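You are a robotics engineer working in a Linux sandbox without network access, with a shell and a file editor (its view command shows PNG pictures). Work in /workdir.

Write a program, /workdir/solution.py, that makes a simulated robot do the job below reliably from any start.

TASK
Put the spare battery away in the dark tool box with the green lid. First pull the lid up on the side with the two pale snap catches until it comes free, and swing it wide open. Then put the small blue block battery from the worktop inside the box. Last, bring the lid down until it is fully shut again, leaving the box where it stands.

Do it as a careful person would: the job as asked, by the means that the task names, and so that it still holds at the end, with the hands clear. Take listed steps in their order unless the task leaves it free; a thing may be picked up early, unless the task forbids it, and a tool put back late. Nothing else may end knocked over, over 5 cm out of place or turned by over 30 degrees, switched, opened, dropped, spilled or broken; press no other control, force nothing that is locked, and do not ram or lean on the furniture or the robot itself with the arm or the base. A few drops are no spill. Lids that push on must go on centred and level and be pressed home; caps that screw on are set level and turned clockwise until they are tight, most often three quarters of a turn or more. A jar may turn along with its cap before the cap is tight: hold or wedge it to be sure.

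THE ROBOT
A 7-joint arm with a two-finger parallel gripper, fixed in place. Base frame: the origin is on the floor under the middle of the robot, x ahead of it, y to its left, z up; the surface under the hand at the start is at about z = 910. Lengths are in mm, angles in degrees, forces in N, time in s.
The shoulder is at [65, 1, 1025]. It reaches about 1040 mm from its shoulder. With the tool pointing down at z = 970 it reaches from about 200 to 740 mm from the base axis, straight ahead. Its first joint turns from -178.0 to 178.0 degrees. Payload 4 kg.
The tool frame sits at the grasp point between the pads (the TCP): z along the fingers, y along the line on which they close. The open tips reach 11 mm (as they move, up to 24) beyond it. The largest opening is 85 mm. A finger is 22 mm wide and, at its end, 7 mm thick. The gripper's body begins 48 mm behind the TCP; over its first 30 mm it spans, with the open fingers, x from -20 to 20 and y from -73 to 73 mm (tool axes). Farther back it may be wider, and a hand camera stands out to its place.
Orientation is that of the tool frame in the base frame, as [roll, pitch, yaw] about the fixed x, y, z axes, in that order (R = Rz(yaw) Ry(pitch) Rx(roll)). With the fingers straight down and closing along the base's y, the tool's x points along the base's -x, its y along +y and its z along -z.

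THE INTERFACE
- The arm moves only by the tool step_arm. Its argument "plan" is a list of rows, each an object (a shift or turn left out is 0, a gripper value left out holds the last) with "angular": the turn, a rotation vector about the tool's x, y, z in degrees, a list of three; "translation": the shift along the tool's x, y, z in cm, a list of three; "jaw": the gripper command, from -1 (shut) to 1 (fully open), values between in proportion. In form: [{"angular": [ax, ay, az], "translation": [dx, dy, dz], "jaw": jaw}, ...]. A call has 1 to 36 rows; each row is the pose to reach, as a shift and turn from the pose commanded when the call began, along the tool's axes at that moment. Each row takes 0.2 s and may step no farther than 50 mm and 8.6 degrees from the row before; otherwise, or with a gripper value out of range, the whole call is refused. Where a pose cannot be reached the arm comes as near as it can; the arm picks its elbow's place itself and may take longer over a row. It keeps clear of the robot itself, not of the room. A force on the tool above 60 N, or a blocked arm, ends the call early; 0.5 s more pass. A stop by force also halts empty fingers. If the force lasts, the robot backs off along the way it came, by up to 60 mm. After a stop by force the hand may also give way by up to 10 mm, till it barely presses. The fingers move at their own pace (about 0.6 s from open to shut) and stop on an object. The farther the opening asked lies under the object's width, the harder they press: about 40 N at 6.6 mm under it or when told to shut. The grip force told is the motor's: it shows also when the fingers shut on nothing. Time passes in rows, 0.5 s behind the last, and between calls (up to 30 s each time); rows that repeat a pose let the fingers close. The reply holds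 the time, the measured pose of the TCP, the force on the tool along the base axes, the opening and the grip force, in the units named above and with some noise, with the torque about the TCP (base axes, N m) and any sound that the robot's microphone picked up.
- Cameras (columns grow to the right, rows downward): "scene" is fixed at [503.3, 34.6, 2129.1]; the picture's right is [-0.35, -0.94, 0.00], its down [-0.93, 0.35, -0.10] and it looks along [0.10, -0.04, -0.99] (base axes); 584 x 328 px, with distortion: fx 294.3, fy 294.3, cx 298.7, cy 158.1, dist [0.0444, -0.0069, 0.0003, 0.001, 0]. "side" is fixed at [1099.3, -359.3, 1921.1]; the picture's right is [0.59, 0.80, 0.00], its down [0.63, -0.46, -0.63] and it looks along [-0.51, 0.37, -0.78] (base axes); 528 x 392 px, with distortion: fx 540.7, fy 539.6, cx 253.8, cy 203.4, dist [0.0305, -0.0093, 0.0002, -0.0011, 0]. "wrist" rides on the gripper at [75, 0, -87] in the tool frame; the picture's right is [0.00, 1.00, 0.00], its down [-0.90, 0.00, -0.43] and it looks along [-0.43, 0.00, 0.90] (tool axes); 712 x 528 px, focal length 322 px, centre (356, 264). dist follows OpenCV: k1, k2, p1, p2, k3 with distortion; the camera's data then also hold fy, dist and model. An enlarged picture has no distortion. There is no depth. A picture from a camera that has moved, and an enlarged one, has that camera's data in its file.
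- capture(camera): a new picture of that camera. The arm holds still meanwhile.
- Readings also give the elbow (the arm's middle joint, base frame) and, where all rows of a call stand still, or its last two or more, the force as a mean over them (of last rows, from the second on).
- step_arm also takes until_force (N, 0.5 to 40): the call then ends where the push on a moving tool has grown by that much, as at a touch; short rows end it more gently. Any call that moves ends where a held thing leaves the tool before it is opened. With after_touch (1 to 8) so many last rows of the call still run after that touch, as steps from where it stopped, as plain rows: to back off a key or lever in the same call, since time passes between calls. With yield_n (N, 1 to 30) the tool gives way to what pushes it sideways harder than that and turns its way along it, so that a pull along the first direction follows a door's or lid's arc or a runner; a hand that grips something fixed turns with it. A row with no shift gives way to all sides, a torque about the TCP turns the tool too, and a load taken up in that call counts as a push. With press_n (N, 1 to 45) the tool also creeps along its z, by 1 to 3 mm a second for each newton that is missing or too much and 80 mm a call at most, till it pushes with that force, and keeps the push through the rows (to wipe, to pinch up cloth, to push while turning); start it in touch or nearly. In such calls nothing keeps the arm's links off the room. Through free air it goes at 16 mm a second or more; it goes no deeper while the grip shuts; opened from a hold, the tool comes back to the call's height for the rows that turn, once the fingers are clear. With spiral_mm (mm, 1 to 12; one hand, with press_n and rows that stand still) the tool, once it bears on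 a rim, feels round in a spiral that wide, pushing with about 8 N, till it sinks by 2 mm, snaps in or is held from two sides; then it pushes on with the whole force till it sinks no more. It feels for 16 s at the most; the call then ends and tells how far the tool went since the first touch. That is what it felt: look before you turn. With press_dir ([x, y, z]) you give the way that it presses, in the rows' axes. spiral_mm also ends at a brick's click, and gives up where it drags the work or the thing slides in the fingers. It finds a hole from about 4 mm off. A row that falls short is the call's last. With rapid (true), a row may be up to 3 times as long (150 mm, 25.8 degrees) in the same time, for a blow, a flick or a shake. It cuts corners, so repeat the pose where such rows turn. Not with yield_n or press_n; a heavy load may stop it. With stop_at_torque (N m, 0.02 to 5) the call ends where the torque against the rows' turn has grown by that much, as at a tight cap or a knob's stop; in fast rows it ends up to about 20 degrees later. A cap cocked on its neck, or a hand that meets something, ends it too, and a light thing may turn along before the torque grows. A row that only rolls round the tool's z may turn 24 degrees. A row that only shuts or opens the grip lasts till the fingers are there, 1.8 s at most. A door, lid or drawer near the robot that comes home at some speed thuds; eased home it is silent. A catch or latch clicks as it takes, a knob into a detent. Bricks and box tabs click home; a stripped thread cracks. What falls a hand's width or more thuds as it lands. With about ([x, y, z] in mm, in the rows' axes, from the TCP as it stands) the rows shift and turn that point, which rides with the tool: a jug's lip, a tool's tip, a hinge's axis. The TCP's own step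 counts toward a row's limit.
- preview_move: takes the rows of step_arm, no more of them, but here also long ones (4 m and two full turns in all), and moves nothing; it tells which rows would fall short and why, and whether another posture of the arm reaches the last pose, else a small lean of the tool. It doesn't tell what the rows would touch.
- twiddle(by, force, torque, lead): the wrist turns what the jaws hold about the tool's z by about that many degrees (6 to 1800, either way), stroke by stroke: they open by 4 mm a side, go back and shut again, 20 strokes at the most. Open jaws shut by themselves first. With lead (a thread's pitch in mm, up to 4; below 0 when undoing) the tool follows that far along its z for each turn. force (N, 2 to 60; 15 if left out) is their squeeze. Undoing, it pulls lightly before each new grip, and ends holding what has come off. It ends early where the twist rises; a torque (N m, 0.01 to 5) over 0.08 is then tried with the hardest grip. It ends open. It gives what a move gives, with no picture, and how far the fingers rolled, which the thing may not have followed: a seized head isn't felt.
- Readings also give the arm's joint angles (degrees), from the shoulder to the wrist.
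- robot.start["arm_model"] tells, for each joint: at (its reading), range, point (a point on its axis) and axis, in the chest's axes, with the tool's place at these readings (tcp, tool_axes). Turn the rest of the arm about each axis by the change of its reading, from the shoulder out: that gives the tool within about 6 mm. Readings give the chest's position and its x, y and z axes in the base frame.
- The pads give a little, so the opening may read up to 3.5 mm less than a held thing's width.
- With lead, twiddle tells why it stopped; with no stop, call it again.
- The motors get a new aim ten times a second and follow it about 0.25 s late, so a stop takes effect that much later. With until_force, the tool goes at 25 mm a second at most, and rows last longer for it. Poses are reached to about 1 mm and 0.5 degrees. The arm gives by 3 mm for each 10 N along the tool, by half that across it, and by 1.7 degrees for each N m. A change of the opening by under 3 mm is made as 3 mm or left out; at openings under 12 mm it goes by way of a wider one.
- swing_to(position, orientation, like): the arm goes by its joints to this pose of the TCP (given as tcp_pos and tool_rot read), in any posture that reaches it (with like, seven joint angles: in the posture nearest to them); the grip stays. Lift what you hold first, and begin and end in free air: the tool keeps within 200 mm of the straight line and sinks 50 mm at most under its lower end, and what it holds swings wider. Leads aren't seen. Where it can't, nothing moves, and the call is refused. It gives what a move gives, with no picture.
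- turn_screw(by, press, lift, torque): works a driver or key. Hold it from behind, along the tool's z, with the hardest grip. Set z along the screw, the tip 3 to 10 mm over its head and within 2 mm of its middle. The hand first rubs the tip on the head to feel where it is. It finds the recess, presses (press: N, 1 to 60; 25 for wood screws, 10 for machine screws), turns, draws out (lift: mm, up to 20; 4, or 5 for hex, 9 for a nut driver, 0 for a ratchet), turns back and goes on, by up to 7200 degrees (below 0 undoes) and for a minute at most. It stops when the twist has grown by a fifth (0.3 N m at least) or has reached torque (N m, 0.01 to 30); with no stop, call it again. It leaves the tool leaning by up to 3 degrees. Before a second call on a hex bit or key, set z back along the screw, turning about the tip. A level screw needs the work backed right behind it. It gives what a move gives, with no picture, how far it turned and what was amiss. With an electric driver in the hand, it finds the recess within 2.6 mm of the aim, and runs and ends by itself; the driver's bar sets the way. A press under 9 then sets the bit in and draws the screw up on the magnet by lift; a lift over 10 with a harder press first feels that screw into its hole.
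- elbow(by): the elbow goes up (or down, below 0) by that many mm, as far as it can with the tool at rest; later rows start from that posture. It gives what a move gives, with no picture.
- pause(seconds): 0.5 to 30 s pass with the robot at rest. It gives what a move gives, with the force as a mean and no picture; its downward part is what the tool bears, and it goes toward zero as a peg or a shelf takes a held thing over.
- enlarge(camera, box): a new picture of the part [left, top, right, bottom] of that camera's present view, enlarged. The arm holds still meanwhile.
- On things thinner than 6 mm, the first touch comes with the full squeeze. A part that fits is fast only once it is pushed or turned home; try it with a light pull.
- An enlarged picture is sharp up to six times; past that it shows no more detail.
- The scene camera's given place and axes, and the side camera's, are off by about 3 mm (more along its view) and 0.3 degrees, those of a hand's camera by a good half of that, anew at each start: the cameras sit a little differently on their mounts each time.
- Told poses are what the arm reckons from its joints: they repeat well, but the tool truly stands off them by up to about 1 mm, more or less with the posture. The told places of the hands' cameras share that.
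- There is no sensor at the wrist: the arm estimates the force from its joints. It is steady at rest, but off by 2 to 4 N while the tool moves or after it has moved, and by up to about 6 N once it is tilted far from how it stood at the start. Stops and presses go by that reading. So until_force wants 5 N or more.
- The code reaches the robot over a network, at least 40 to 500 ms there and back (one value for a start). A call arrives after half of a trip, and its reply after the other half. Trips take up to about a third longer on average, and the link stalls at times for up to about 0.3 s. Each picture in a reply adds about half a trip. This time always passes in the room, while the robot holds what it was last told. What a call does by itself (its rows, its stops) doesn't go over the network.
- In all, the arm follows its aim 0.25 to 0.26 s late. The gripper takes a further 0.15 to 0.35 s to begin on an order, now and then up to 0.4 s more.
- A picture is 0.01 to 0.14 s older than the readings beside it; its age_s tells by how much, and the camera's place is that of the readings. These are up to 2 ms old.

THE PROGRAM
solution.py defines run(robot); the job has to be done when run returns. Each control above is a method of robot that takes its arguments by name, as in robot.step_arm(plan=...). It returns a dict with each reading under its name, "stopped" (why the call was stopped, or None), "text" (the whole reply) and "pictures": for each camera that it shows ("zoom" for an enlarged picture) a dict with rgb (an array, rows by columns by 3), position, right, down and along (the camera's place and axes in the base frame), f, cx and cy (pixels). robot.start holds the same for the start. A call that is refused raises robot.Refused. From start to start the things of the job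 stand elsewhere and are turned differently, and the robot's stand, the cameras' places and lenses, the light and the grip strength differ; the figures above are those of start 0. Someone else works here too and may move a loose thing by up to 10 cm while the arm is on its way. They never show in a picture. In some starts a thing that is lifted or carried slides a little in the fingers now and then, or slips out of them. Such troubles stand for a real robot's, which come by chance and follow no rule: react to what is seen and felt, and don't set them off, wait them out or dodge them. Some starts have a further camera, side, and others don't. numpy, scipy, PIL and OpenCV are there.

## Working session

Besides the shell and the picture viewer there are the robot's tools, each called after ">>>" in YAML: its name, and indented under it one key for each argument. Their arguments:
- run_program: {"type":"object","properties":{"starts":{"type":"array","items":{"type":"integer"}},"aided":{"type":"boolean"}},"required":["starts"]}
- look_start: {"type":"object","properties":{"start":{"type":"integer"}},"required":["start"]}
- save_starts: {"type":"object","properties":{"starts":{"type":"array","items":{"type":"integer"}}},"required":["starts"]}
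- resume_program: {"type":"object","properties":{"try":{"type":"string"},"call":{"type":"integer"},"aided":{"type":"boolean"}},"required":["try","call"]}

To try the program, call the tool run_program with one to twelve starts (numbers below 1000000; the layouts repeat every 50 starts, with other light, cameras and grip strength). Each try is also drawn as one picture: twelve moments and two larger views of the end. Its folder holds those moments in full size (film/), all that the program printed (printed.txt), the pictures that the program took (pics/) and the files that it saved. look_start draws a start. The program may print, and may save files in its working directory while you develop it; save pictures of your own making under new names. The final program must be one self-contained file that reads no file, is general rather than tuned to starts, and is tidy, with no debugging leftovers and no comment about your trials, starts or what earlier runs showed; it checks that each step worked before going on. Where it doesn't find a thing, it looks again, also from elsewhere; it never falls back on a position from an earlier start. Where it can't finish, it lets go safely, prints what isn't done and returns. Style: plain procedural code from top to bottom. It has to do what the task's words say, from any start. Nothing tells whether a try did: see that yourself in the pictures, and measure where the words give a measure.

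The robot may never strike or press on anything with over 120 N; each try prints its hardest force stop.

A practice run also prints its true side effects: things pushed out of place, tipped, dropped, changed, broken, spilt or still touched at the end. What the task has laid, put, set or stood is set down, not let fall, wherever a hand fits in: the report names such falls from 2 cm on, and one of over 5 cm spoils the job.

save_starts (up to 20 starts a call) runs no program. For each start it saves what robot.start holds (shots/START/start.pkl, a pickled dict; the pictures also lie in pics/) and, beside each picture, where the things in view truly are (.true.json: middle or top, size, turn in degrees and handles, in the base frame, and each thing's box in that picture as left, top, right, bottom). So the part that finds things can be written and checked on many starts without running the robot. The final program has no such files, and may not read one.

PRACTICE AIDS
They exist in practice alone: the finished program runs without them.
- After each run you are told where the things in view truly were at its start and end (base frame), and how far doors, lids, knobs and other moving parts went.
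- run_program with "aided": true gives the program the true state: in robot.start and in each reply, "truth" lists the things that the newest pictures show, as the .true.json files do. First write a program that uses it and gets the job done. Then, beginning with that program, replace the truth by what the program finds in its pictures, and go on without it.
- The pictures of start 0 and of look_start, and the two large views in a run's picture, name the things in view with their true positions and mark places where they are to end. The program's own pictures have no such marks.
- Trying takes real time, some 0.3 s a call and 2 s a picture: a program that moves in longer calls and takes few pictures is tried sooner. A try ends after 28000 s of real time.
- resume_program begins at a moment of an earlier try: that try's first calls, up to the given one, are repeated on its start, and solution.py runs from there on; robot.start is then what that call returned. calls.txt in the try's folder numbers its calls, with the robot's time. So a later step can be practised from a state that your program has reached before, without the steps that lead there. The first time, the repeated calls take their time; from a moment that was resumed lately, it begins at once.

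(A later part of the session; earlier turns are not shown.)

```bash
cd /workdir && cut -c1-260 runs/019_start0/trace.txt | head -170
```

```text
   . t 2.2 [373.3, -20.7, 1299.1] w 85.1 F [-0.3, 0.0, 0.6]  joints allow a turn about the tool's z of: [290.0, -50.0]
travel True 5 calls [ 426.6  -37.2 1447.6] [ -6. -12.   0.  58.   0.  86.   0.]
picture 0 wrist
picture 1 scene
see_roll ((<pic> <pic>)) -> [ 678. -456.] [0.2s] 
see_shut_box ((<pic> <pic>)) -> [780.2 -91.5 167.1   0. ] [0.1s] 
 travel True 3 calls [ 593.5   14.6 1343.6] [ 13.  17. -10.  43.  34.  95.  75.]
 picture 2 wrist
 see_box (<pic> [780.2 -91.5 167.1   0. ]) -> [783.1 -93.4 167.2   0. ] [0.1s] 
 catch_votes (<pic> [783.1 -93.4 167.2   0. ]) -> 0 [0.0s] 
 travel True 4 calls [ 564.5 -266.4 1294.3] [-53.  32.  -3.  35. -47. 103. 108.]
 picture 3 wrist
 see_box (<pic> [783.1 -93.4 167.2   0. ]) -> [781.8 -93.5 167.    0. ] [0.1s] 
 catch_votes (<pic> [781.8 -93.5 167.    0. ]) -> 2.0 [0.0s] 
find_catches  -> True [0.3s] box [781.8 -93.5 167.    0. ] TRUE lid -0.0 box [784.0, -90.0, 971.0] -13.0 bat [[487.0, 197.0, 918.0], 100.0, 0]
 picture 4 scene
 travel True 3 calls [ 546.6  173.2 1061.7] [  7.  34. -20.  58.   7.  93. 134.]
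 picture 5 wrist
 see_battery ( <pic>) -> {foot=[489.1 194.3 910. ] yaw=99.3 size=[45.5 26.  17. ]} [0.1s] 
find_battery  -> ([489.  194.5 920. ] {foot=[489.1 194.3 910. ] yaw=99.3 size=[45.5 26.  17. ]} <pic>) [0.3s] box [781.8 -93.5 167.    0. ] TRUE lid -0.0 box [784.0, -90.0, 971.0] -13.0 bat [[487.0, 197.0, 918.0], 100.0, 0]
plan_picking ( {foot=[489.1 194.3 910. ] yaw=99.3 size=[45.5 26.  17. ]} <pic> <14>) -> (54.0 {height=17.0 width=26.0 open=44.0 pitch=15 bearing=279.3} [  29.9   29.6  -10.1   74.9   18.1   83.8 -122.9]) [1.6s] 
  plan_swing ( 0.0 103.0) -> (19.0 (-50, 0, -1, -6) [ -39.5   53.6    5.9   84.7 -108.1   80.3   48.9]) [0.3s] 
 plan_lid ( 103.0) -> ((-50, 0, -1, -6) [ -39.5   53.6    5.9   84.7 -108.1   80.3   48.9] 103.0) [0.3s] 
     . t 48.4 [546.3, 173.6, 1062.3] w 23.2 F [-2.0, 0.6, 1.1]  mean force: [-1.97, 0.64, 1.18] | joints allow a turn about the tool's z of: [340.0, -50.0]
     . t 55.5 [572.5, 243.8, 1159.6] w 23.2 F [-0.6, 1.0, -1.1]  
     . t 58.0 [618.1, 263.8, 1332.2] w 23.2 F [0.4, 2.3, -1.1]  
     . t 60.5 [626.0, 201.0, 1550.9] w 23.2 F [-0.1, 1.1, 1.2]  
     . t 63.1 [549.3, 69.0, 1761.4] w 23.2 F [-1.8, 2.7, 1.9]  
     . t 64.9 [684.8, -81.9, 1586.6] w 23.7 F [0.9, 3.2, 3.0]  
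     . t 66.7 [708.2, -229.6, 1372.7] w 23.2 F [0.0, 2.6, 2.4]  
     . t 68.5 [619.5, -336.7, 1164.7] w 23.2 F [1.4, 1.3, 1.9]  
     . t 70.4 [451.8, -370.0, 999.1] w 23.2 F [-0.7, -0.6, 1.7]  
     . t 71.9 [547.2, -353.3, 1003.1] w 23.7 F [-1.0, 0.5, 2.1]  
     . t 73.3 [625.9, -320.4, 1002.9] w 23.2 F [1.3, -0.3, 1.7]  
     . t 74.8 [683.1, -281.2, 1009.3] w 23.2 F [-0.2, 0.2, 2.6]  
     . t 76.4 [718.6, -247.6, 1032.7] w 23.2 F [-1.2, 0.7, 2.4]  
     . t 77.8 [728.4, -231.2, 1076.1] w 23.7 F [1.2, 1.6, 1.0]  
     . t 78.8 [738.2, -231.5, 1039.7] w 23.2 F [1.5, 1.7, 1.6]  
  travel True 14 calls [ 738.3 -232.1 1040. ] [ -39.   54.    6.   85. -108.   80.   49.]
  picture 6 scene
  box_has_moved (<pic> [781.8 -93.5 167.    0. ]) -> False [0.0s] 
     . t 82.5 [743.2, -211.9, 1039.6] w 23.2 F [1.6, 0.4, 0.7]  joints allow a turn about the tool's z of: [230.0, -130.0]
     . t 84.4 [742.5, -213.1, 1040.9] w 8.0 F [0.7, 0.7, 2.8]  mean force: [0.87, 0.75, 1.79] | joints allow a turn about the tool's z of: [230.0, -130.0]
     . t 86.2 [742.8, -212.0, 1060.3] w 8.0 F [0.0, -1.4, -3.3]  joints allow a turn about the tool's z of: [220.0, -130.0]
     . t 93.4 [802.4, 54.5, 1267.2] w 8.0 F [-2.8, 1.3, 2.4]  joints allow a turn about the tool's z of: [180.0, -200.0]
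     . t 95.7 [803.9, 72.6, 1265.1] w 8.0 F [-10.4, -1.0, 4.2]  joints allow a turn about the tool's z of: [170.0, -200.0]
  hand_angle ( (-50, 0, -1, -6)) -> 103.0 [0.0s] 
     . t 99.0 [803.4, 75.3, 1262.4] w 22.7 F [-1.4, -1.2, 0.8]  mean force: [-1.25, -0.87, 0.27] | joints allow a turn about the tool's z of: [170.0, -200.0]
     . t 100.7 [809.4, 75.9, 1276.2] w 22.4 F [-0.9, -1.5, 1.8]  joints allow a turn about the tool's z of: [170.0, -190.0]
 swing_lid  -> True [4.7s] box [782.5 -90.6 167.  103. ] TRUE lid 105.0 box [780.0, -89.0, 971.0] -12.0 bat [[487.0, 197.0, 918.0], 100.0, 0]
  picture 7 scene
  box_has_moved (<pic> [782.5 -90.6 167.  103. ]) -> True [0.0s] 
  see_box (<pic> [782.5 -90.6 167.  103. ]) -> [782.3 -91.3 167.1 105. ] [0.0s] 
     . t 104.7 [752.0, -108.1, 1390.2] w 22.4 F [0.7, -0.6, 1.6]  
     . t 106.1 [628.6, -281.7, 1484.6] w 22.4 F [0.2, -0.9, 4.3]  
     . t 109.0 [627.7, -240.2, 1410.2] w 22.4 F [-0.8, -2.2, 3.2]  
     . t 111.2 [609.8, -166.9, 1379.7] w 22.4 F [-1.3, -0.3, 0.4]  
     . t 113.3 [567.0, -87.0, 1391.9] w 22.7 F [0.1, 0.4, 1.5]  
  travel True 5 calls [ 566.8  -87.1 1392.3] [-11.  17.  41.  41. -59. 104.  62.]
  picture 8 wrist
  see_box (<pic> [782.3 -91.3 167.1 105. ]) -> [775.6 -93.2 167.1 104.8] [0.1s] 
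 check_box  -> True [0.2s] box [775.6 -93.2 167.1 104.8] TRUE lid 105.0 box [780.0, -89.0, 971.0] -12.0 bat [[487.0, 197.0, 918.0], 100.0, 0]
open_lid  -> True [5.2s] box [775.6 -93.2 167.1 104.8] TRUE lid 105.0 box [780.0, -89.0, 971.0] -12.0 bat [[487.0, 197.0, 918.0], 100.0, 0]
 picture 9 scene
    . t 118.6 [580.6, -30.3, 1313.8] w 22.7 F [-0.1, 0.1, -1.3]  
    . t 120.0 [567.4, 33.0, 1226.1] w 22.7 F [-0.6, 0.8, -1.5]  
    . t 121.5 [525.7, 91.6, 1140.3] w 22.4 F [-0.7, -0.6, -1.1]  
    . t 122.9 [463.2, 132.9, 1063.7] w 22.7 F [-0.9, 0.2, -1.5]  
 travel True 4 calls [ 463.6  132.7 1063.4] [ 31.  13.  22.  90. -13.  74.  61.]
 picture 10 wrist
 see_battery ( <pic>) -> {foot=[485.8 193.1 910. ] yaw=99.3 size=[45.5 26.  17. ]} [0.1s] 
find_battery  -> ([485.7 193.7 920. ] {foot=[485.8 193.1 910. ] yaw=99.3 size=[45.5 26.  17. ]} <pic>) [0.3s] box [775.6 -93.2 167.1 104.8] TRUE lid 105.0 box [780.0, -89.0, 971.0] -12.0 bat [[487.0, 197.0, 918.0], 100.0, 0]
plan_picking ( {foot=[485.8 193.1 910. ] yaw=99.3 size=[45.5 26.  17. ]} <pic> <14>) -> (54.6 {height=17.0 width=26.0 open=44.0 pitch=15 bearing=279.3} [  39.4   28.6    5.7   76.1   11.    82.  -117.1]) [1.6s] 
plan_picking ( {foot=[485.8 193.1 910. ] yaw=99.3 size=[45.5 26.  17. ]} <pic> <14>) -> (54.5 {height=17.0 width=26.0 open=44.0 pitch=15 bearing=279.3} [  32.7   28.9   -5.4   75.8   15.9   83.  -121.3]) [1.6s] 
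    . t 129.7 [463.5, 132.7, 1063.8] w 44.8 F [-0.9, -0.3, -1.4]  mean force: [-0.86, -0.16, -1.33] | joints allow a turn about the tool's z of: [280.0, -120.0]
 travel True 3 calls [ 481.6  218.9 1015.9] [  33.   29.   -5.   76.   16.   83. -121.]
 picture 11 wrist
 see_battery ( <pic>) -> {foot=[487.  197.5 910. ] yaw=99.8 size=[45.5 26.  17. ]} [0.1s] 
    . t 144.8 [484.8, 211.6, 972.3] w 44.5 F [-0.7, 0.6, 0.5]  joints allow a turn about the tool's z of: [120.0, -330.0]
    . t 148.0 [486.3, 203.3, 938.3] w 44.5 F [-2.1, -2.2, 1.2]  joints allow a turn about the tool's z of: [120.0, -340.0]
    . t 149.7 [486.0, 202.6, 938.9] w 0.0 F [-2.0, -1.0, 0.3]  mean force: [-1.94, -1.24, 0.42] | joints allow a turn about the tool's z of: [120.0, -340.0]
    . t 151.6 [486.0, 202.6, 938.9] w 44.8 F [-1.8, -1.0, 0.2]  mean force: [-1.9, -0.99, 0.25] | joints allow a turn about the tool's z of: [120.0, -340.0]
    . t 153.5 [485.0, 211.9, 973.3] w 44.8 F [-1.9, -0.3, -2.3]  joints allow a turn about the tool's z of: [120.0, -330.0]
    . t 155.0 [482.4, 223.4, 1016.4] w 44.8 F [-0.9, -0.6, -0.5]  joints allow a turn about the tool's z of: [60.0, -330.0]
pick_up  -> False [0.2s] box [775.6 -93.2 167.1 104.8] TRUE lid 105.0 box [780.0, -89.0, 971.0] -12.0 bat [[490.0, 285.0, 918.0], 97.0, 0]
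 picture 12 scene
 travel True 1 calls [ 495.6  249.8 1077.4] [  31.   29.   -1.   63.    4.   91. -135.]
 picture 13 wrist
 see_battery ( <pic>) -> None [0.1s] 
 travel True 2 calls [ 428.1  306.5 1064.8] [ 31.  22. -20.  77.  15.  79. -70.]
 picture 14 wrist
 see_battery ( <pic>) -> {foot=[487.4 283.6 910. ] yaw=-82.7 size=[45.5 26.  17. ]} [0.1s] 
find_battery  -> ([487.6 283.  920. ] {foot=[487.4 283.6 910. ] yaw=-82.7 size=[45.5 26.  17. ]} <pic>) [0.5s] box [775.6 -93.2 167.1 104.8] TRUE lid 105.0 box [780.0, -89.0, 971.0] -12.0 bat [[490.0, 285.0, 918.0], 97.0, 0]
plan_picking ( {foot=[487.4 283.6 910. ] yaw=-82.7 size=[45.5 26.  17. ]} <pic> <14>) -> (53.9 {height=17.0 width=26.0 open=44.0 pitch=15 bearing=-82.7} [  41.9   37.7   -2.4   60.2   13.4   91.2 -127.4]) [1.8s] 
plan_picking ( {foot=[487.4 283.6 910. ] yaw=-82.7 size=[45.5 26.  17. ]} <pic> <14>) -> (54.0 {height=17.0 width=26.0 open=44.0 pitch=15 bearing=-82.7} [  41.3   37.8   -3.8   60.2   14.2   91.3 -127.9]) [1.8s] 
    . t 172.1 [428.4, 306.6, 1065.1] w 44.8 F [-1.4, -1.9, -1.1]  mean force: [-1.38, -1.94, -1.17] | joints allow a turn about the tool's z of: [120.0, -280.0]
 travel True 2 calls [ 484.1  309.4 1015.9] [  41.   38.   -4.   60.   14.   91. -128.]
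 picture 15 wrist
 see_battery ( <pic>) -> {foot=[490.  284.5 910. ] yaw=97.4 size=[45.5 26.  17. ]} [0.1s] 
    . t 180.1 [488.0, 298.6, 972.4] w 44.8 F [0.2, 0.9, -0.1]  joints allow a turn about the tool's z of: [90.0, -330.0]
    . t 183.2 [489.0, 290.2, 938.5] w 44.8 F [-1.3, -1.2, 0.3]  joints allow a turn about the tool's z of: [100.0, -340.0]
    . t 185.4 [489.9, 290.1, 938.7] w 25.9 F [-1.0, -1.5, 0.4]  mean force: [-1.06, -1.36, 0.29] | joints allow a turn about the tool's z of: [100.0, -340.0]
    . t 187.3 [488.0, 298.6, 972.2] w 25.9 F [-1.4, -1.0, -1.0]  joints allow a turn about the tool's z of: [90.0, -330.0]
    . t 188.8 [486.4, 310.3, 1015.9] w 25.9 F [0.6, -0.6, -1.0]  joints allow a turn about the tool's z of: [60.0, -330.0]
pick_up  -> True [0.2s] box [775.6 -93.2 167.1 104.8] TRUE lid 105.0 box [780.0, -89.0, 971.0] -12.0 bat [[487.0, 304.0, 996.0], 98.0, 0]
   . t 191.5 [428.8, 305.7, 1171.6] w 25.9 F [1.0, 0.4, 2.7]  
   . t 194.5 [500.1, 184.0, 1185.4] w 25.9 F [0.2, 0.0, -1.2]  
   . t 197.5 [534.1, 48.0, 1205.0] w 25.9 F [-2.5, 0.0, -0.5]  
   . t 200.5 [529.3, -94.5, 1227.8] w 25.9 F [-0.5, 0.0, -1.9]  
   . t 201.8 [593.9, -87.1, 1166.2] w 25.9 F [0.4, 0.1, -2.1]  
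   . t 203.2 [652.4, -64.5, 1096.8] w 25.9 F [0.0, 0.8, 0.3]  
travel True 6 calls [ 651.9  -64.8 1097.6] [-6. 29. -1. 61.  2. 76. -8.]
    . t 206.3 [686.6, -73.2, 963.7] w 25.9 F [-1.5, 0.6, -1.6]  joints allow a turn about the tool's z of: [200.0, -210.0]
    . t 210.3 [692.7, -74.6, 942.6] w 25.9 F [-0.9, -1.6, 0.5] stopped in row 15: the force on the tool changed by as much as was asked; the commanded pose now lies on the row's line, as far along as the tool got joints allow a turn about the tool's z of: [200
    . t 212.0 [692.7, -74.4, 941.6] w 44.0 F [-0.7, -1.5, 0.0]  mean force: [-0.66, -1.44, 0.09] | joints allow a turn about the tool's z of: [200.0, -210.0]
    . t 213.5 [686.9, -72.3, 963.8] w 44.0 F [-0.6, -0.7, 0.5]  joints allow a turn about the tool's z of: [200.0, -210.0]
    . t 216.2 [652.0, -64.0, 1096.4] w 43.5 F [-1.7, -0.2, -0.2]  joints allow a turn about the tool's z of: [180.0, -200.0]
lower_and_release  -> None [0.0s] box [775.6 -93.2 167.1 104.8] TRUE lid 105.0 box [780.0, -89.0, 971.0] -12.0 bat [[698.0, -76.0, 922.0], 167.0, 0]
 picture 16 scene
 travel True 1 calls [ 636.4  -58.4 1063.2] [-5. 33.  1. 58.  1. 82. -9.]
 picture 17 wrist
 see_battery ( <pic>) -> {foot=[696.7 -75.8 910. ] yaw=-12.9 size=[45.5 26.  17. ]} [0.1s] 
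find_battery  -> ([697.7 -76.  920. ] {foot=[696.7 -75.8 910. ] yaw=-12.9 size=[45.5 26.  17. ]} <pic>) [0.2s] box [775.6 -93.2 167.1 104.8] TRUE lid 105.0 box [780.0, -89.0, 971.0] -12.0 bat [[698.0, -76.0, 922.0], 167.0, 0]
  plan_swing ( 104.8 -0.7) -> (19.0 (-50, 0, -1, -6) [ 20.   38.5   2.9  30.3  32.6  72.2 -23.3]) [0.2s] 
 plan_lid ( -0.7) -> ((-50, 0, -1, -6) [ 20.   38.5   2.9  30.3  32.6  72.2 -23.3] -0.7) [0.2s] 
     . t 223.1 [636.6, -58.5, 1063.6] w 22.7 F [-0.6, 0.5, -0.5]  mean force: [-0.64, 0.48, -0.47] | joints allow a turn about the tool's z of: [180.0, -200.0]
     . t 225.2 [793.3, -58.8, 1165.0] w 22.7 F [-1.7, -1.3, 0.5]  
     . t 227.1 [889.2, -24.3, 1304.7] w 22.7 F [0.1, 0.5, 1.1]  
     . t 228.4 [851.2, 33.9, 1288.9] w 22.7 F [-0.3, 0.3, 3.3]  
     . t 229.8 [804.3, 81.2, 1274.5] w 22.7 F [-0.5, -0.5, 0.8]  
  travel True 4 calls [ 803.9   80.8 1275. ] [ 20.  39.   3.  30.  33.  72. -23.]
  picture 18 scene
  box_has_moved (<pic> [775.6 -93.2 167.1 104.8]) -> True [0.0s] 
 swing_lid  -> False [0.1s] box [775.6 -93.2 167.1 104.8] TRUE lid 105.0 box [780.0, -89.0, 971.0] -12.0 bat [[698.0, -76.0, 922.0], 167.0, 0]
  picture 19 scene
  box_has_moved (<pic> [775.6 -93.2 167.1 104.8]) -> True [0.0s] 
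  see_box (<pic> [775.6 -93.2 167.1 104.8]) -> [775.9 -92.9 167.  104.8] [0.0s] 
     . t 234.7 [749.9, 51.0, 1496.0] w 22.7 F [1.3, 1.5, 1.8]  
     . t 237.1 [751.4, -23.1, 1390.1] w 22.7 F [0.1, -0.3, -0.3]  
     . t 239.4 [718.8, -73.7, 1318.7] w 22.7 F [0.7, -0.4, 1.1]  
     . t 241.7 [671.5, -103.7, 1294.6] w 22.7 F [-0.7, 0.3, -0.7]  
     . t 244.0 [619.5, -128.7, 1317.2] w 22.7 F [-2.0, -0.6, -2.1]  
  travel True 5 calls [ 619.4 -128.3 1317.8] [-46.  28. -20.  42. -39.  92.  79.]
  picture 20 wrist
  see_box (<pic> [775.9 -92.9 167.  104.8]) -> None [0.1s] 
  picture 21 scene
  box_has_moved (<pic> [775.9 -92.9 167.  104.8]) -> True [0.0s] 
  see_box (<pic> [775.9 -92.9 167.  104.8]) -> [776.2 -93.1 167.  105. ] [0.0s] 
     . t 249.0 [613.1, -54.4, 1316.3] w 22.7 F [-0.5, 0.1, -0.3]  
     . t 250.8 [594.9, 2.8, 1340.2] w 22.7 F [-0.8, 0.1, -1.5]  
     . t 252.6 [568.5, 47.0, 1391.3] w 22.7 F [-0.1, -0.1, 0.6]  
  travel True 3 calls [ 568.5   47.1 1391. ] [-12.   9. -29.  46.  15.  86.  38.]
  picture 22 wrist
  see_box (<pic> [776.2 -93.1 167.  105. ]) -> [776.5 -93.5 167.4 105. ] [0.0s] 
 check_box  -> True [0.5s] box [776.5 -93.5 167.4 105. ] TRUE lid 105.0 box [780.0, -89.0, 971.0] -12.0 bat [[698.0, -76.0, 922.0], 167.0, 0]
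  plan_swing ( 105.0 -0.7) -> (19.0 (-50, 0, -1, -6) [ 18.6  38.6  -2.1  30.4  36.6  72.7 -24. ]) [0.2s] 
 plan_lid ( -0.7) -> ((-50, 0, -1, -6) [ 18.6  38.6  -2.1  30.4  36.6  72.7 -24. ] -0.7) [0.2s] 
     . t 255.9 [568.7, 47.0, 1391.0] w 22.7 F [0.1, -0.1, 0.5]  mean force: [0.12, -0.07, 0.39] | joints allow a turn about the tool's z of: [210.0, -140.0]
     . t 257.9 [658.9, 30.7, 1356.0] w 22.7 F [-1.2, 0.0, 0.1]  
     . t 259.9 [738.5, 41.0, 1314.2] w 22.7 F [-0.6, -0.1, -0.5]  
     . t 261.8 [804.6, 81.1, 1274.0] w 22.7 F [1.2, 0.0, 0.9]  
  travel True 3 calls [ 804.1   81.5 1274.7] [ 19.  39.  -2.  30.  37.  73. -24.]
  picture 23 scene
  box_has_moved (<pic> [776.5 -93.5 167.4 105. ]) -> True [0.0s] 
 swing_lid  -> False [0.0s] box [776.5 -93.5 167.4 105. ] TRUE lid 105.0 box [780.0, -89.0, 971.0] -12.0 bat [[698.0, -76.0, 922.0], 167.0, 0]
  picture 24 scene
  box_has_moved (<pic> [776.5 -93.5 167.4 105. ]) -> True [0.0s] 
  see_box (<pic> [776.5 -93.5 167.4 105. ]) -> [776.8 -93.2 167.3 105. ] [0.1s] 
     . t 267.4 [739.4, 29.6, 1310.4] w 22.7 F [-0.1, 0.2, 1.5]  
     . t 269.7 [661.6, 11.2, 1355.5] w 22.7 F [-0.1, 0.3, 2.0]  
```

```bash
cd /workdir; ls; wc -l src/*.py dev/*; cat src/a_head.py src/b_arm.py
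```

```text
dev
pics
runs
shots
solution.py
src
start0
      96 src/a_head.py
     159 src/b_arm.py
     165 src/c_motion.py
     259 src/d_seeing.py
      68 src/e_grips.py
      80 src/f_battery.py
     279 src/g_job.py
      31 dev/aid.py
      12 dev/bat.py
      30 dev/bundle.py
      20 dev/bundle2.py
      14 dev/cal.py
      16 dev/cover.py
       9 dev/cs.py
      14 dev/data.py
      23 dev/e1.py
      24 dev/e2.py
      21 dev/e3.py
      23 dev/e4.py
      20 dev/e5.py
      26 dev/e6.py
      35 dev/f1.py
      28 dev/fake.py
      85 dev/feas.py
      15 dev/g1.py
      15 dev/g2.py
      19 dev/grid.py
      31 dev/kin.py
      55 dev/layouts.pkl
      78 dev/lib.py
   14964 dev/m_scene0.png
   15557 dev/m_scene1.png
   12040 dev/m_side0.png
       3 dev/mk.sh
       3 dev/mkt.sh
      12 dev/mont.py
      13 dev/ns.py
      20 dev/offs.py
      19 dev/ov.py
      14 dev/plan0.py
      19 dev/ptest.py
      15 dev/rect.py
      35 dev/shape.py
       3 dev/show.py
      10 dev/summ.py
   10064 dev/t.png
   12829 dev/t2.png
      25 dev/top.py
      49 dev/trace.py
      40 dev/why.py
      17 dev/why2.py
      28 dev/wire.py
   67529 total
"""Open the tool box by the lip between its catches, put the battery in, and shut it.

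Lengths are in mm and angles in degrees. The box frame has x along the hinge, y toward
the catches and z up from the floor; the lid frame is the box frame turned with the lid.
"""
import itertools
import warnings

import cv2
import numpy as np
from scipy.optimize import least_squares
from scipy.spatial.transform import Rotation

X, Y, Z = np.eye(3)

WORKTOP = 910.0
CLUTTER = WORKTOP + 28      # trivets and the like stay below this
HINGE = np.array([0.0, -106.0, WORKTOP + 124])
RIM = WORKTOP + 124          # where lid and body meet
BOX_FLOOR = WORKTOP + 4
LID_TOP = WORKTOP + 176
FACE = 104.0                 # y of the wall that carries the lip
LIP_Z = WORKTOP + 130
LIP_HALF = 35.0
LIP_THICK = 8.0
HANDLE_WIDTH = 22.0
AJAR = 4.0                   # the least opening that a picture tells from shut
BALANCE = 71.0               # the lid stands by itself at this angle
WIDE = 105.0                 # the hinge's stop
BATTERY = np.array([45.5, 26.0, 17.0])
ROLL_RADIUS = 60.0
ROLL_TOP = WORKTOP + 246
POLE_TOP = WORKTOP + 330
CAMERA = np.array([75.0, 0.0, -87.0])
CAMERA_AXES = np.array([[0.0, 1.0, 0.0], [-0.903, 0.0, -0.43], [-0.43, 0.0, 0.903]])   # right, down, along
WRIST_LENGTH = 309.0
SURVEY = np.array([-6.0, -12.0, 0.0, 58.0, 0.0, 86.0, 0.0])   # joint angles for a view of the whole worktop
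JOINT_LEVERS = np.array([11.0, 11.0, 8.0, 8.0, 4.5, 4.5, 2.0])   # mm the hand moves for a degree of each


# ---------------------------------------------------------------- geometry

def unit(v):
    v = np.asarray(v, float)
    return v / np.linalg.norm(v, axis=-1, keepdims=True)


def turn(axis, angle):
    return Rotation.from_rotvec(np.multiply.outer(angle, unit(axis)), degrees=True).as_matrix()


def heading(angle):
    return np.array([np.cos(np.radians(angle)), np.sin(np.radians(angle)), 0.0])


def tool_axes(along, closing):
    """The tool's axes with the fingers along one direction and closing along another."""
    z = unit(along)
    y = unit(closing - z * np.dot(closing, z))
    return np.stack([np.cross(y, z), y, z], axis=1)


def box_frame(box):
    """Origin and axes of the box frame; box is (x, y, yaw, lid angle)."""
    return np.array([box[0], box[1], 0.0]), turn(Z, box[2])


def lid_frame(box, angle):
    origin, axes = box_frame(box)
    swung = turn(X, angle)
    return origin + axes @ (HINGE - swung @ HINGE), axes @ swung


def placed(frame, pose):
    return frame[0] + frame[1] @ pose[0], frame[1] @ pose[1]


def block_gap(points, low, high):
    out = np.maximum(np.asarray(low) - points, points - np.asarray(high))
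    return np.linalg.norm(out.clip(0), axis=-1) + out.max(-1).clip(max=0)


def upright_gap(beside, above):
    return np.hypot(beside.clip(0), above.clip(0)) + np.maximum(beside, above).clip(max=0)


def post_gap(points, centre, radius, top):
    return upright_gap(np.linalg.norm(points[..., :2] - centre, axis=-1) - radius, points[..., 2] - top)


def block_edges(xs, ys, zs, step=16):
    lines = [np.linspace(a, b, int(np.ceil(abs(b - a) / step)) + 1) for a, b in (xs, ys, zs)]
    points = np.array(list(itertools.product(*lines)))
    return points[((points == points.min(0)) | (points == points.max(0))).sum(1) >= 2]


# ---------------------------------------------------------------- the arm and what is in its way

def read_arm(start):
    model = start["arm_model"]
    axes, origin = np.array(start["chest axes"]).T, np.array(start["chest position"])
    return {"at": np.array(model["at"]), "range": np.array(model["range"]),
            "points": np.array(model["point"]) @ axes.T + origin,
            "axes": unit(np.array(model["axis"]) @ axes.T),
            "tcp": axes @ model["tcp"] + origin, "tool": axes @ np.array(model["tool_axes"]).T}


def forward(arm, joints):
    """TCP, tool axes, joint places and joint axes for each row of joint angles."""
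    rot, shift = np.tile(np.eye(3), (len(joints), 1, 1)), np.zeros((len(joints), 3))
    places, axes = [], []
    for i in range(7):
        places.append(rot @ arm["points"][i] + shift)
        axes.append(rot @ arm["axes"][i])
        rot = rot @ turn(arm["axes"][i], joints[:, i] - arm["at"][i])
        shift = places[-1] - rot @ arm["points"][i]
    return rot @ arm["tcp"] + shift, rot @ arm["tool"], np.stack(places, 1), np.stack(axes, 1)


def inverse(arm, pose, joints, rounds):
    """Moves each row of joint angles the shortest way to the pose, as the arm itself does."""
    for _ in range(rounds):
        tcp, tool, places, axes = forward(arm, joints)
        twist = Rotation.from_matrix(pose[1] @ tool.transpose(0, 2, 1)).as_rotvec()
        error = np.concatenate([pose[0] - tcp, 200 * twist], axis=1)
        miss = np.linalg.norm(error, axis=1)
        if miss.max() < 0.5:
            break
        jacobian = np.concatenate([np.cross(axes, tcp[:, None] - places), 200 * axes], axis=2)
        gram = jacobian.transpose(0, 2, 1) @ jacobian + 100 * np.eye(6)
        step = np.degrees(jacobian @ np.linalg.solve(gram, error[..., None]))[..., 0]
        step *= 20 / np.abs(step).max(1, keepdims=True).clip(20)
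        joints = np.clip(joints + step, *arm["range"].T)
    return joints, miss < 1.5


def tip_reach(width):
    """How far the finger tips lie beyond the TCP at this opening."""
    return np.sqrt(57.2 ** 2 - (width / 2 - 6) ** 2) - 33.2


def finger_points(width):
    half, tip = width / 2, tip_reach(width)
    one = np.vstack([block_edges((-11, 11), (half, half + 7), (tip - 37, tip)),
                     block_edges((-7, 7), (half + 7, half + 12), (tip - 37, tip - 4), 40)])
    return np.vstack([one, one * (1, -1, 1)])


def hand_points(width):
    """The hand behind its fingers: links, palm, both cameras and the block opposite them."""
    half, tip = width / 2, tip_reach(width)
    knuckle = np.array([0, half + 27, tip - 47])
    elbow = np.array([0, 66, -68 - 20 * (width / 85) ** 2])
    link = np.linspace(knuckle, elbow, 5)
    inner = np.linspace([0, half + 8, tip - 48], [0, 19, -78], 4)
    one = np.vstack([link + 13 * X, link - 13 * X, inner + 18 * X, inner - 18 * X])
    return np.vstack([one, one * (1, -1, 1),
                      block_edges((-20, 20), (-42, 42), (-100, -66), 42),
                      block_edges((-54, -31), (-15, 15), (-118, -82), 24),
                      block_edges((65, 97), (-13, 13), (-114, -82)),
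                      block_edges((50, 78), (-47, 47), (-164, -137), 28)])


def worktop_margin(job, points):
    """How far points lie within the worktop's edges; the kitchen roll marks its corner by the wall."""
    x, y = points[..., 0] - job["roll"][0], points[..., 1] - job["roll"][1]
    return np.minimum.reduce([x + 350, 315 - x, y + 125])


def room_gap(job, points):
    """Distance to the worktop, the kitchen roll, and the wall and shelves behind the roll."""
    roll = job["roll"]
    if roll is None:
        return np.minimum(block_gap(points, (300, -2000, 0), (2000, 2000, POLE_TOP)), points[..., 1] + 520)
    return np.minimum.reduce([
        block_gap(points, (roll[0] - 380, -2000, 0), (2000, 2000, CLUTTER)),
        post_gap(points, roll, ROLL_RADIUS + 5, ROLL_TOP + 5), post_gap(points, roll, 18, POLE_TOP + 5),
        points[..., 1] - (roll[1] - 118), roll[0] + 315 - points[..., 0]])


def box_gap(box, angle, points):
    origin, axes = box_frame(box)
    body = (points - origin) @ axes
    origin, axes = lid_frame(box, angle)
    lid = (points - origin) @ axes
    body[..., 0], lid[..., 0] = np.abs(body[..., 0]), np.abs(lid[..., 0])
    outline = block_gap(body[..., :2], (-200, -FACE), (200, FACE))
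    walls = upright_gap(np.maximum(outline, -15 - outline), body[..., 2] - RIM)
    return np.minimum.reduce([
        walls, block_gap(body, (98, 100, RIM - 30), (142, FACE + 6, RIM)),
        block_gap(lid, (-200, -FACE, RIM), (200, FACE, RIM + 28)),
        block_gap(lid, (-196, -99, RIM), (196, 99, LID_TOP)),
        block_gap(lid, (-72, -12, RIM), (72, 12, LID_TOP + 28)),
        block_gap(lid, (98, 100, RIM), (142, FACE + 6, RIM + 28))])


def stand_gap(points):
    """Distance to the robot's own plate, mast and mast head."""
    return np.minimum.reduce([block_gap(points, (-110, -170, 0), (190, 210, 750)),
                              post_gap(points, (-44, 164), 28, 1510),
                              block_gap(points, (-80, 88, 1505), (52, 245, 1605))])


def scene_gap(job, angle, points):
    if job["box"] is None:
        return np.minimum(room_gap(job, points), block_gap(points, (300, -2000, 0), (2000, 2000, POLE_TOP)))
    return np.minimum(room_gap(job, points), box_gap(job["box"], angle, points))


def hand_gap(job, angle, pose, shape):
    """Least distance from the scene of the hand's points and of the round wrist behind them."""
    tcp, tool = np.reshape(pose[0], (-1, 1, 3)), np.reshape(pose[1], (-1, 3, 3))
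    wrist = tcp + np.arange(-120, -250, -20)[:, None] * tool[:, None, :, 2]
    return np.minimum(scene_gap(job, angle, tcp + shape @ tool.transpose(0, 2, 1)).min(1),
                      scene_gap(job, angle, wrist).min(1) - 39)


def links_gap(job, angle, joints):
    """Least distance of the arm's links from the scene and from the robot itself."""
    tcp, _, places, _ = forward(job["arm"], joints)
    upper = np.linspace(places[:, 1], places[:, 3], 7, axis=1)
    fore = np.linspace(places[:, 3], places[:, 5], 8, axis=1)
    hand = np.linspace(places[:, 5], tcp, 6, axis=1)
    links = np.concatenate([upper[:, 2:], fore, hand[:, :2]], axis=1)
    outer = np.concatenate([fore[:, 5:], hand], axis=1)
    own = np.minimum.reduce([np.linalg.norm(hand[:, 2:, None] - upper[:, None], axis=-1).min((1, 2)) - 140,
                             np.minimum(post_gap(outer, (60, 0), 50, 1070), stand_gap(outer)).min(1) - 90,
                             stand_gap(links).min(1) - 58])
    return np.minimum(scene_gap(job, angle, links).min(1) - 58, own + 10)


def posture_for(job, poses, angles, tries=40):
    """The joint angles at the first pose from which the arm follows all poses with most to spare."""
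    arm, now = job["arm"], job["joints"]
    spread = np.array([60, 30, 70, 30, 170, 100, 170]) * job["dice"].uniform(-1, 1, (tries, 7))
    joints = np.vstack([now, np.array([0, 30, 0, 85, 0, 0, 0]) + spread])
    joints, reached = inverse(arm, poses[0], joints, 40)
    first = joints = joints[reached]
    spare = np.full(len(joints), 20.0)
    for pose, angle in zip(poses, angles):
        if not len(joints):
            break
        moved, reached = inverse(arm, pose, joints, 6)
        limits = np.minimum(moved - arm["range"][:, 0], arm["range"][:, 1] - moved)
        limits[:, 3] = np.minimum(limits[:, 3], moved[:, 3] - 12)
        spare = np.minimum.reduce([spare, limits.min(1), 35 - np.abs(moved - joints).max(1),
                                   links_gap(job, angle, moved) / 2])
        keep = reached & (spare > 3)
        first, joints, spare = first[keep], moved[keep], spare[keep]
    if not len(joints):
        return None, 0.0
    best = np.argmax(spare - 0.02 * np.abs(first - now).sum(1) - 0.03 * np.abs(first[:, [0, 2]]).sum(1))
    return first[best], spare[best]
```

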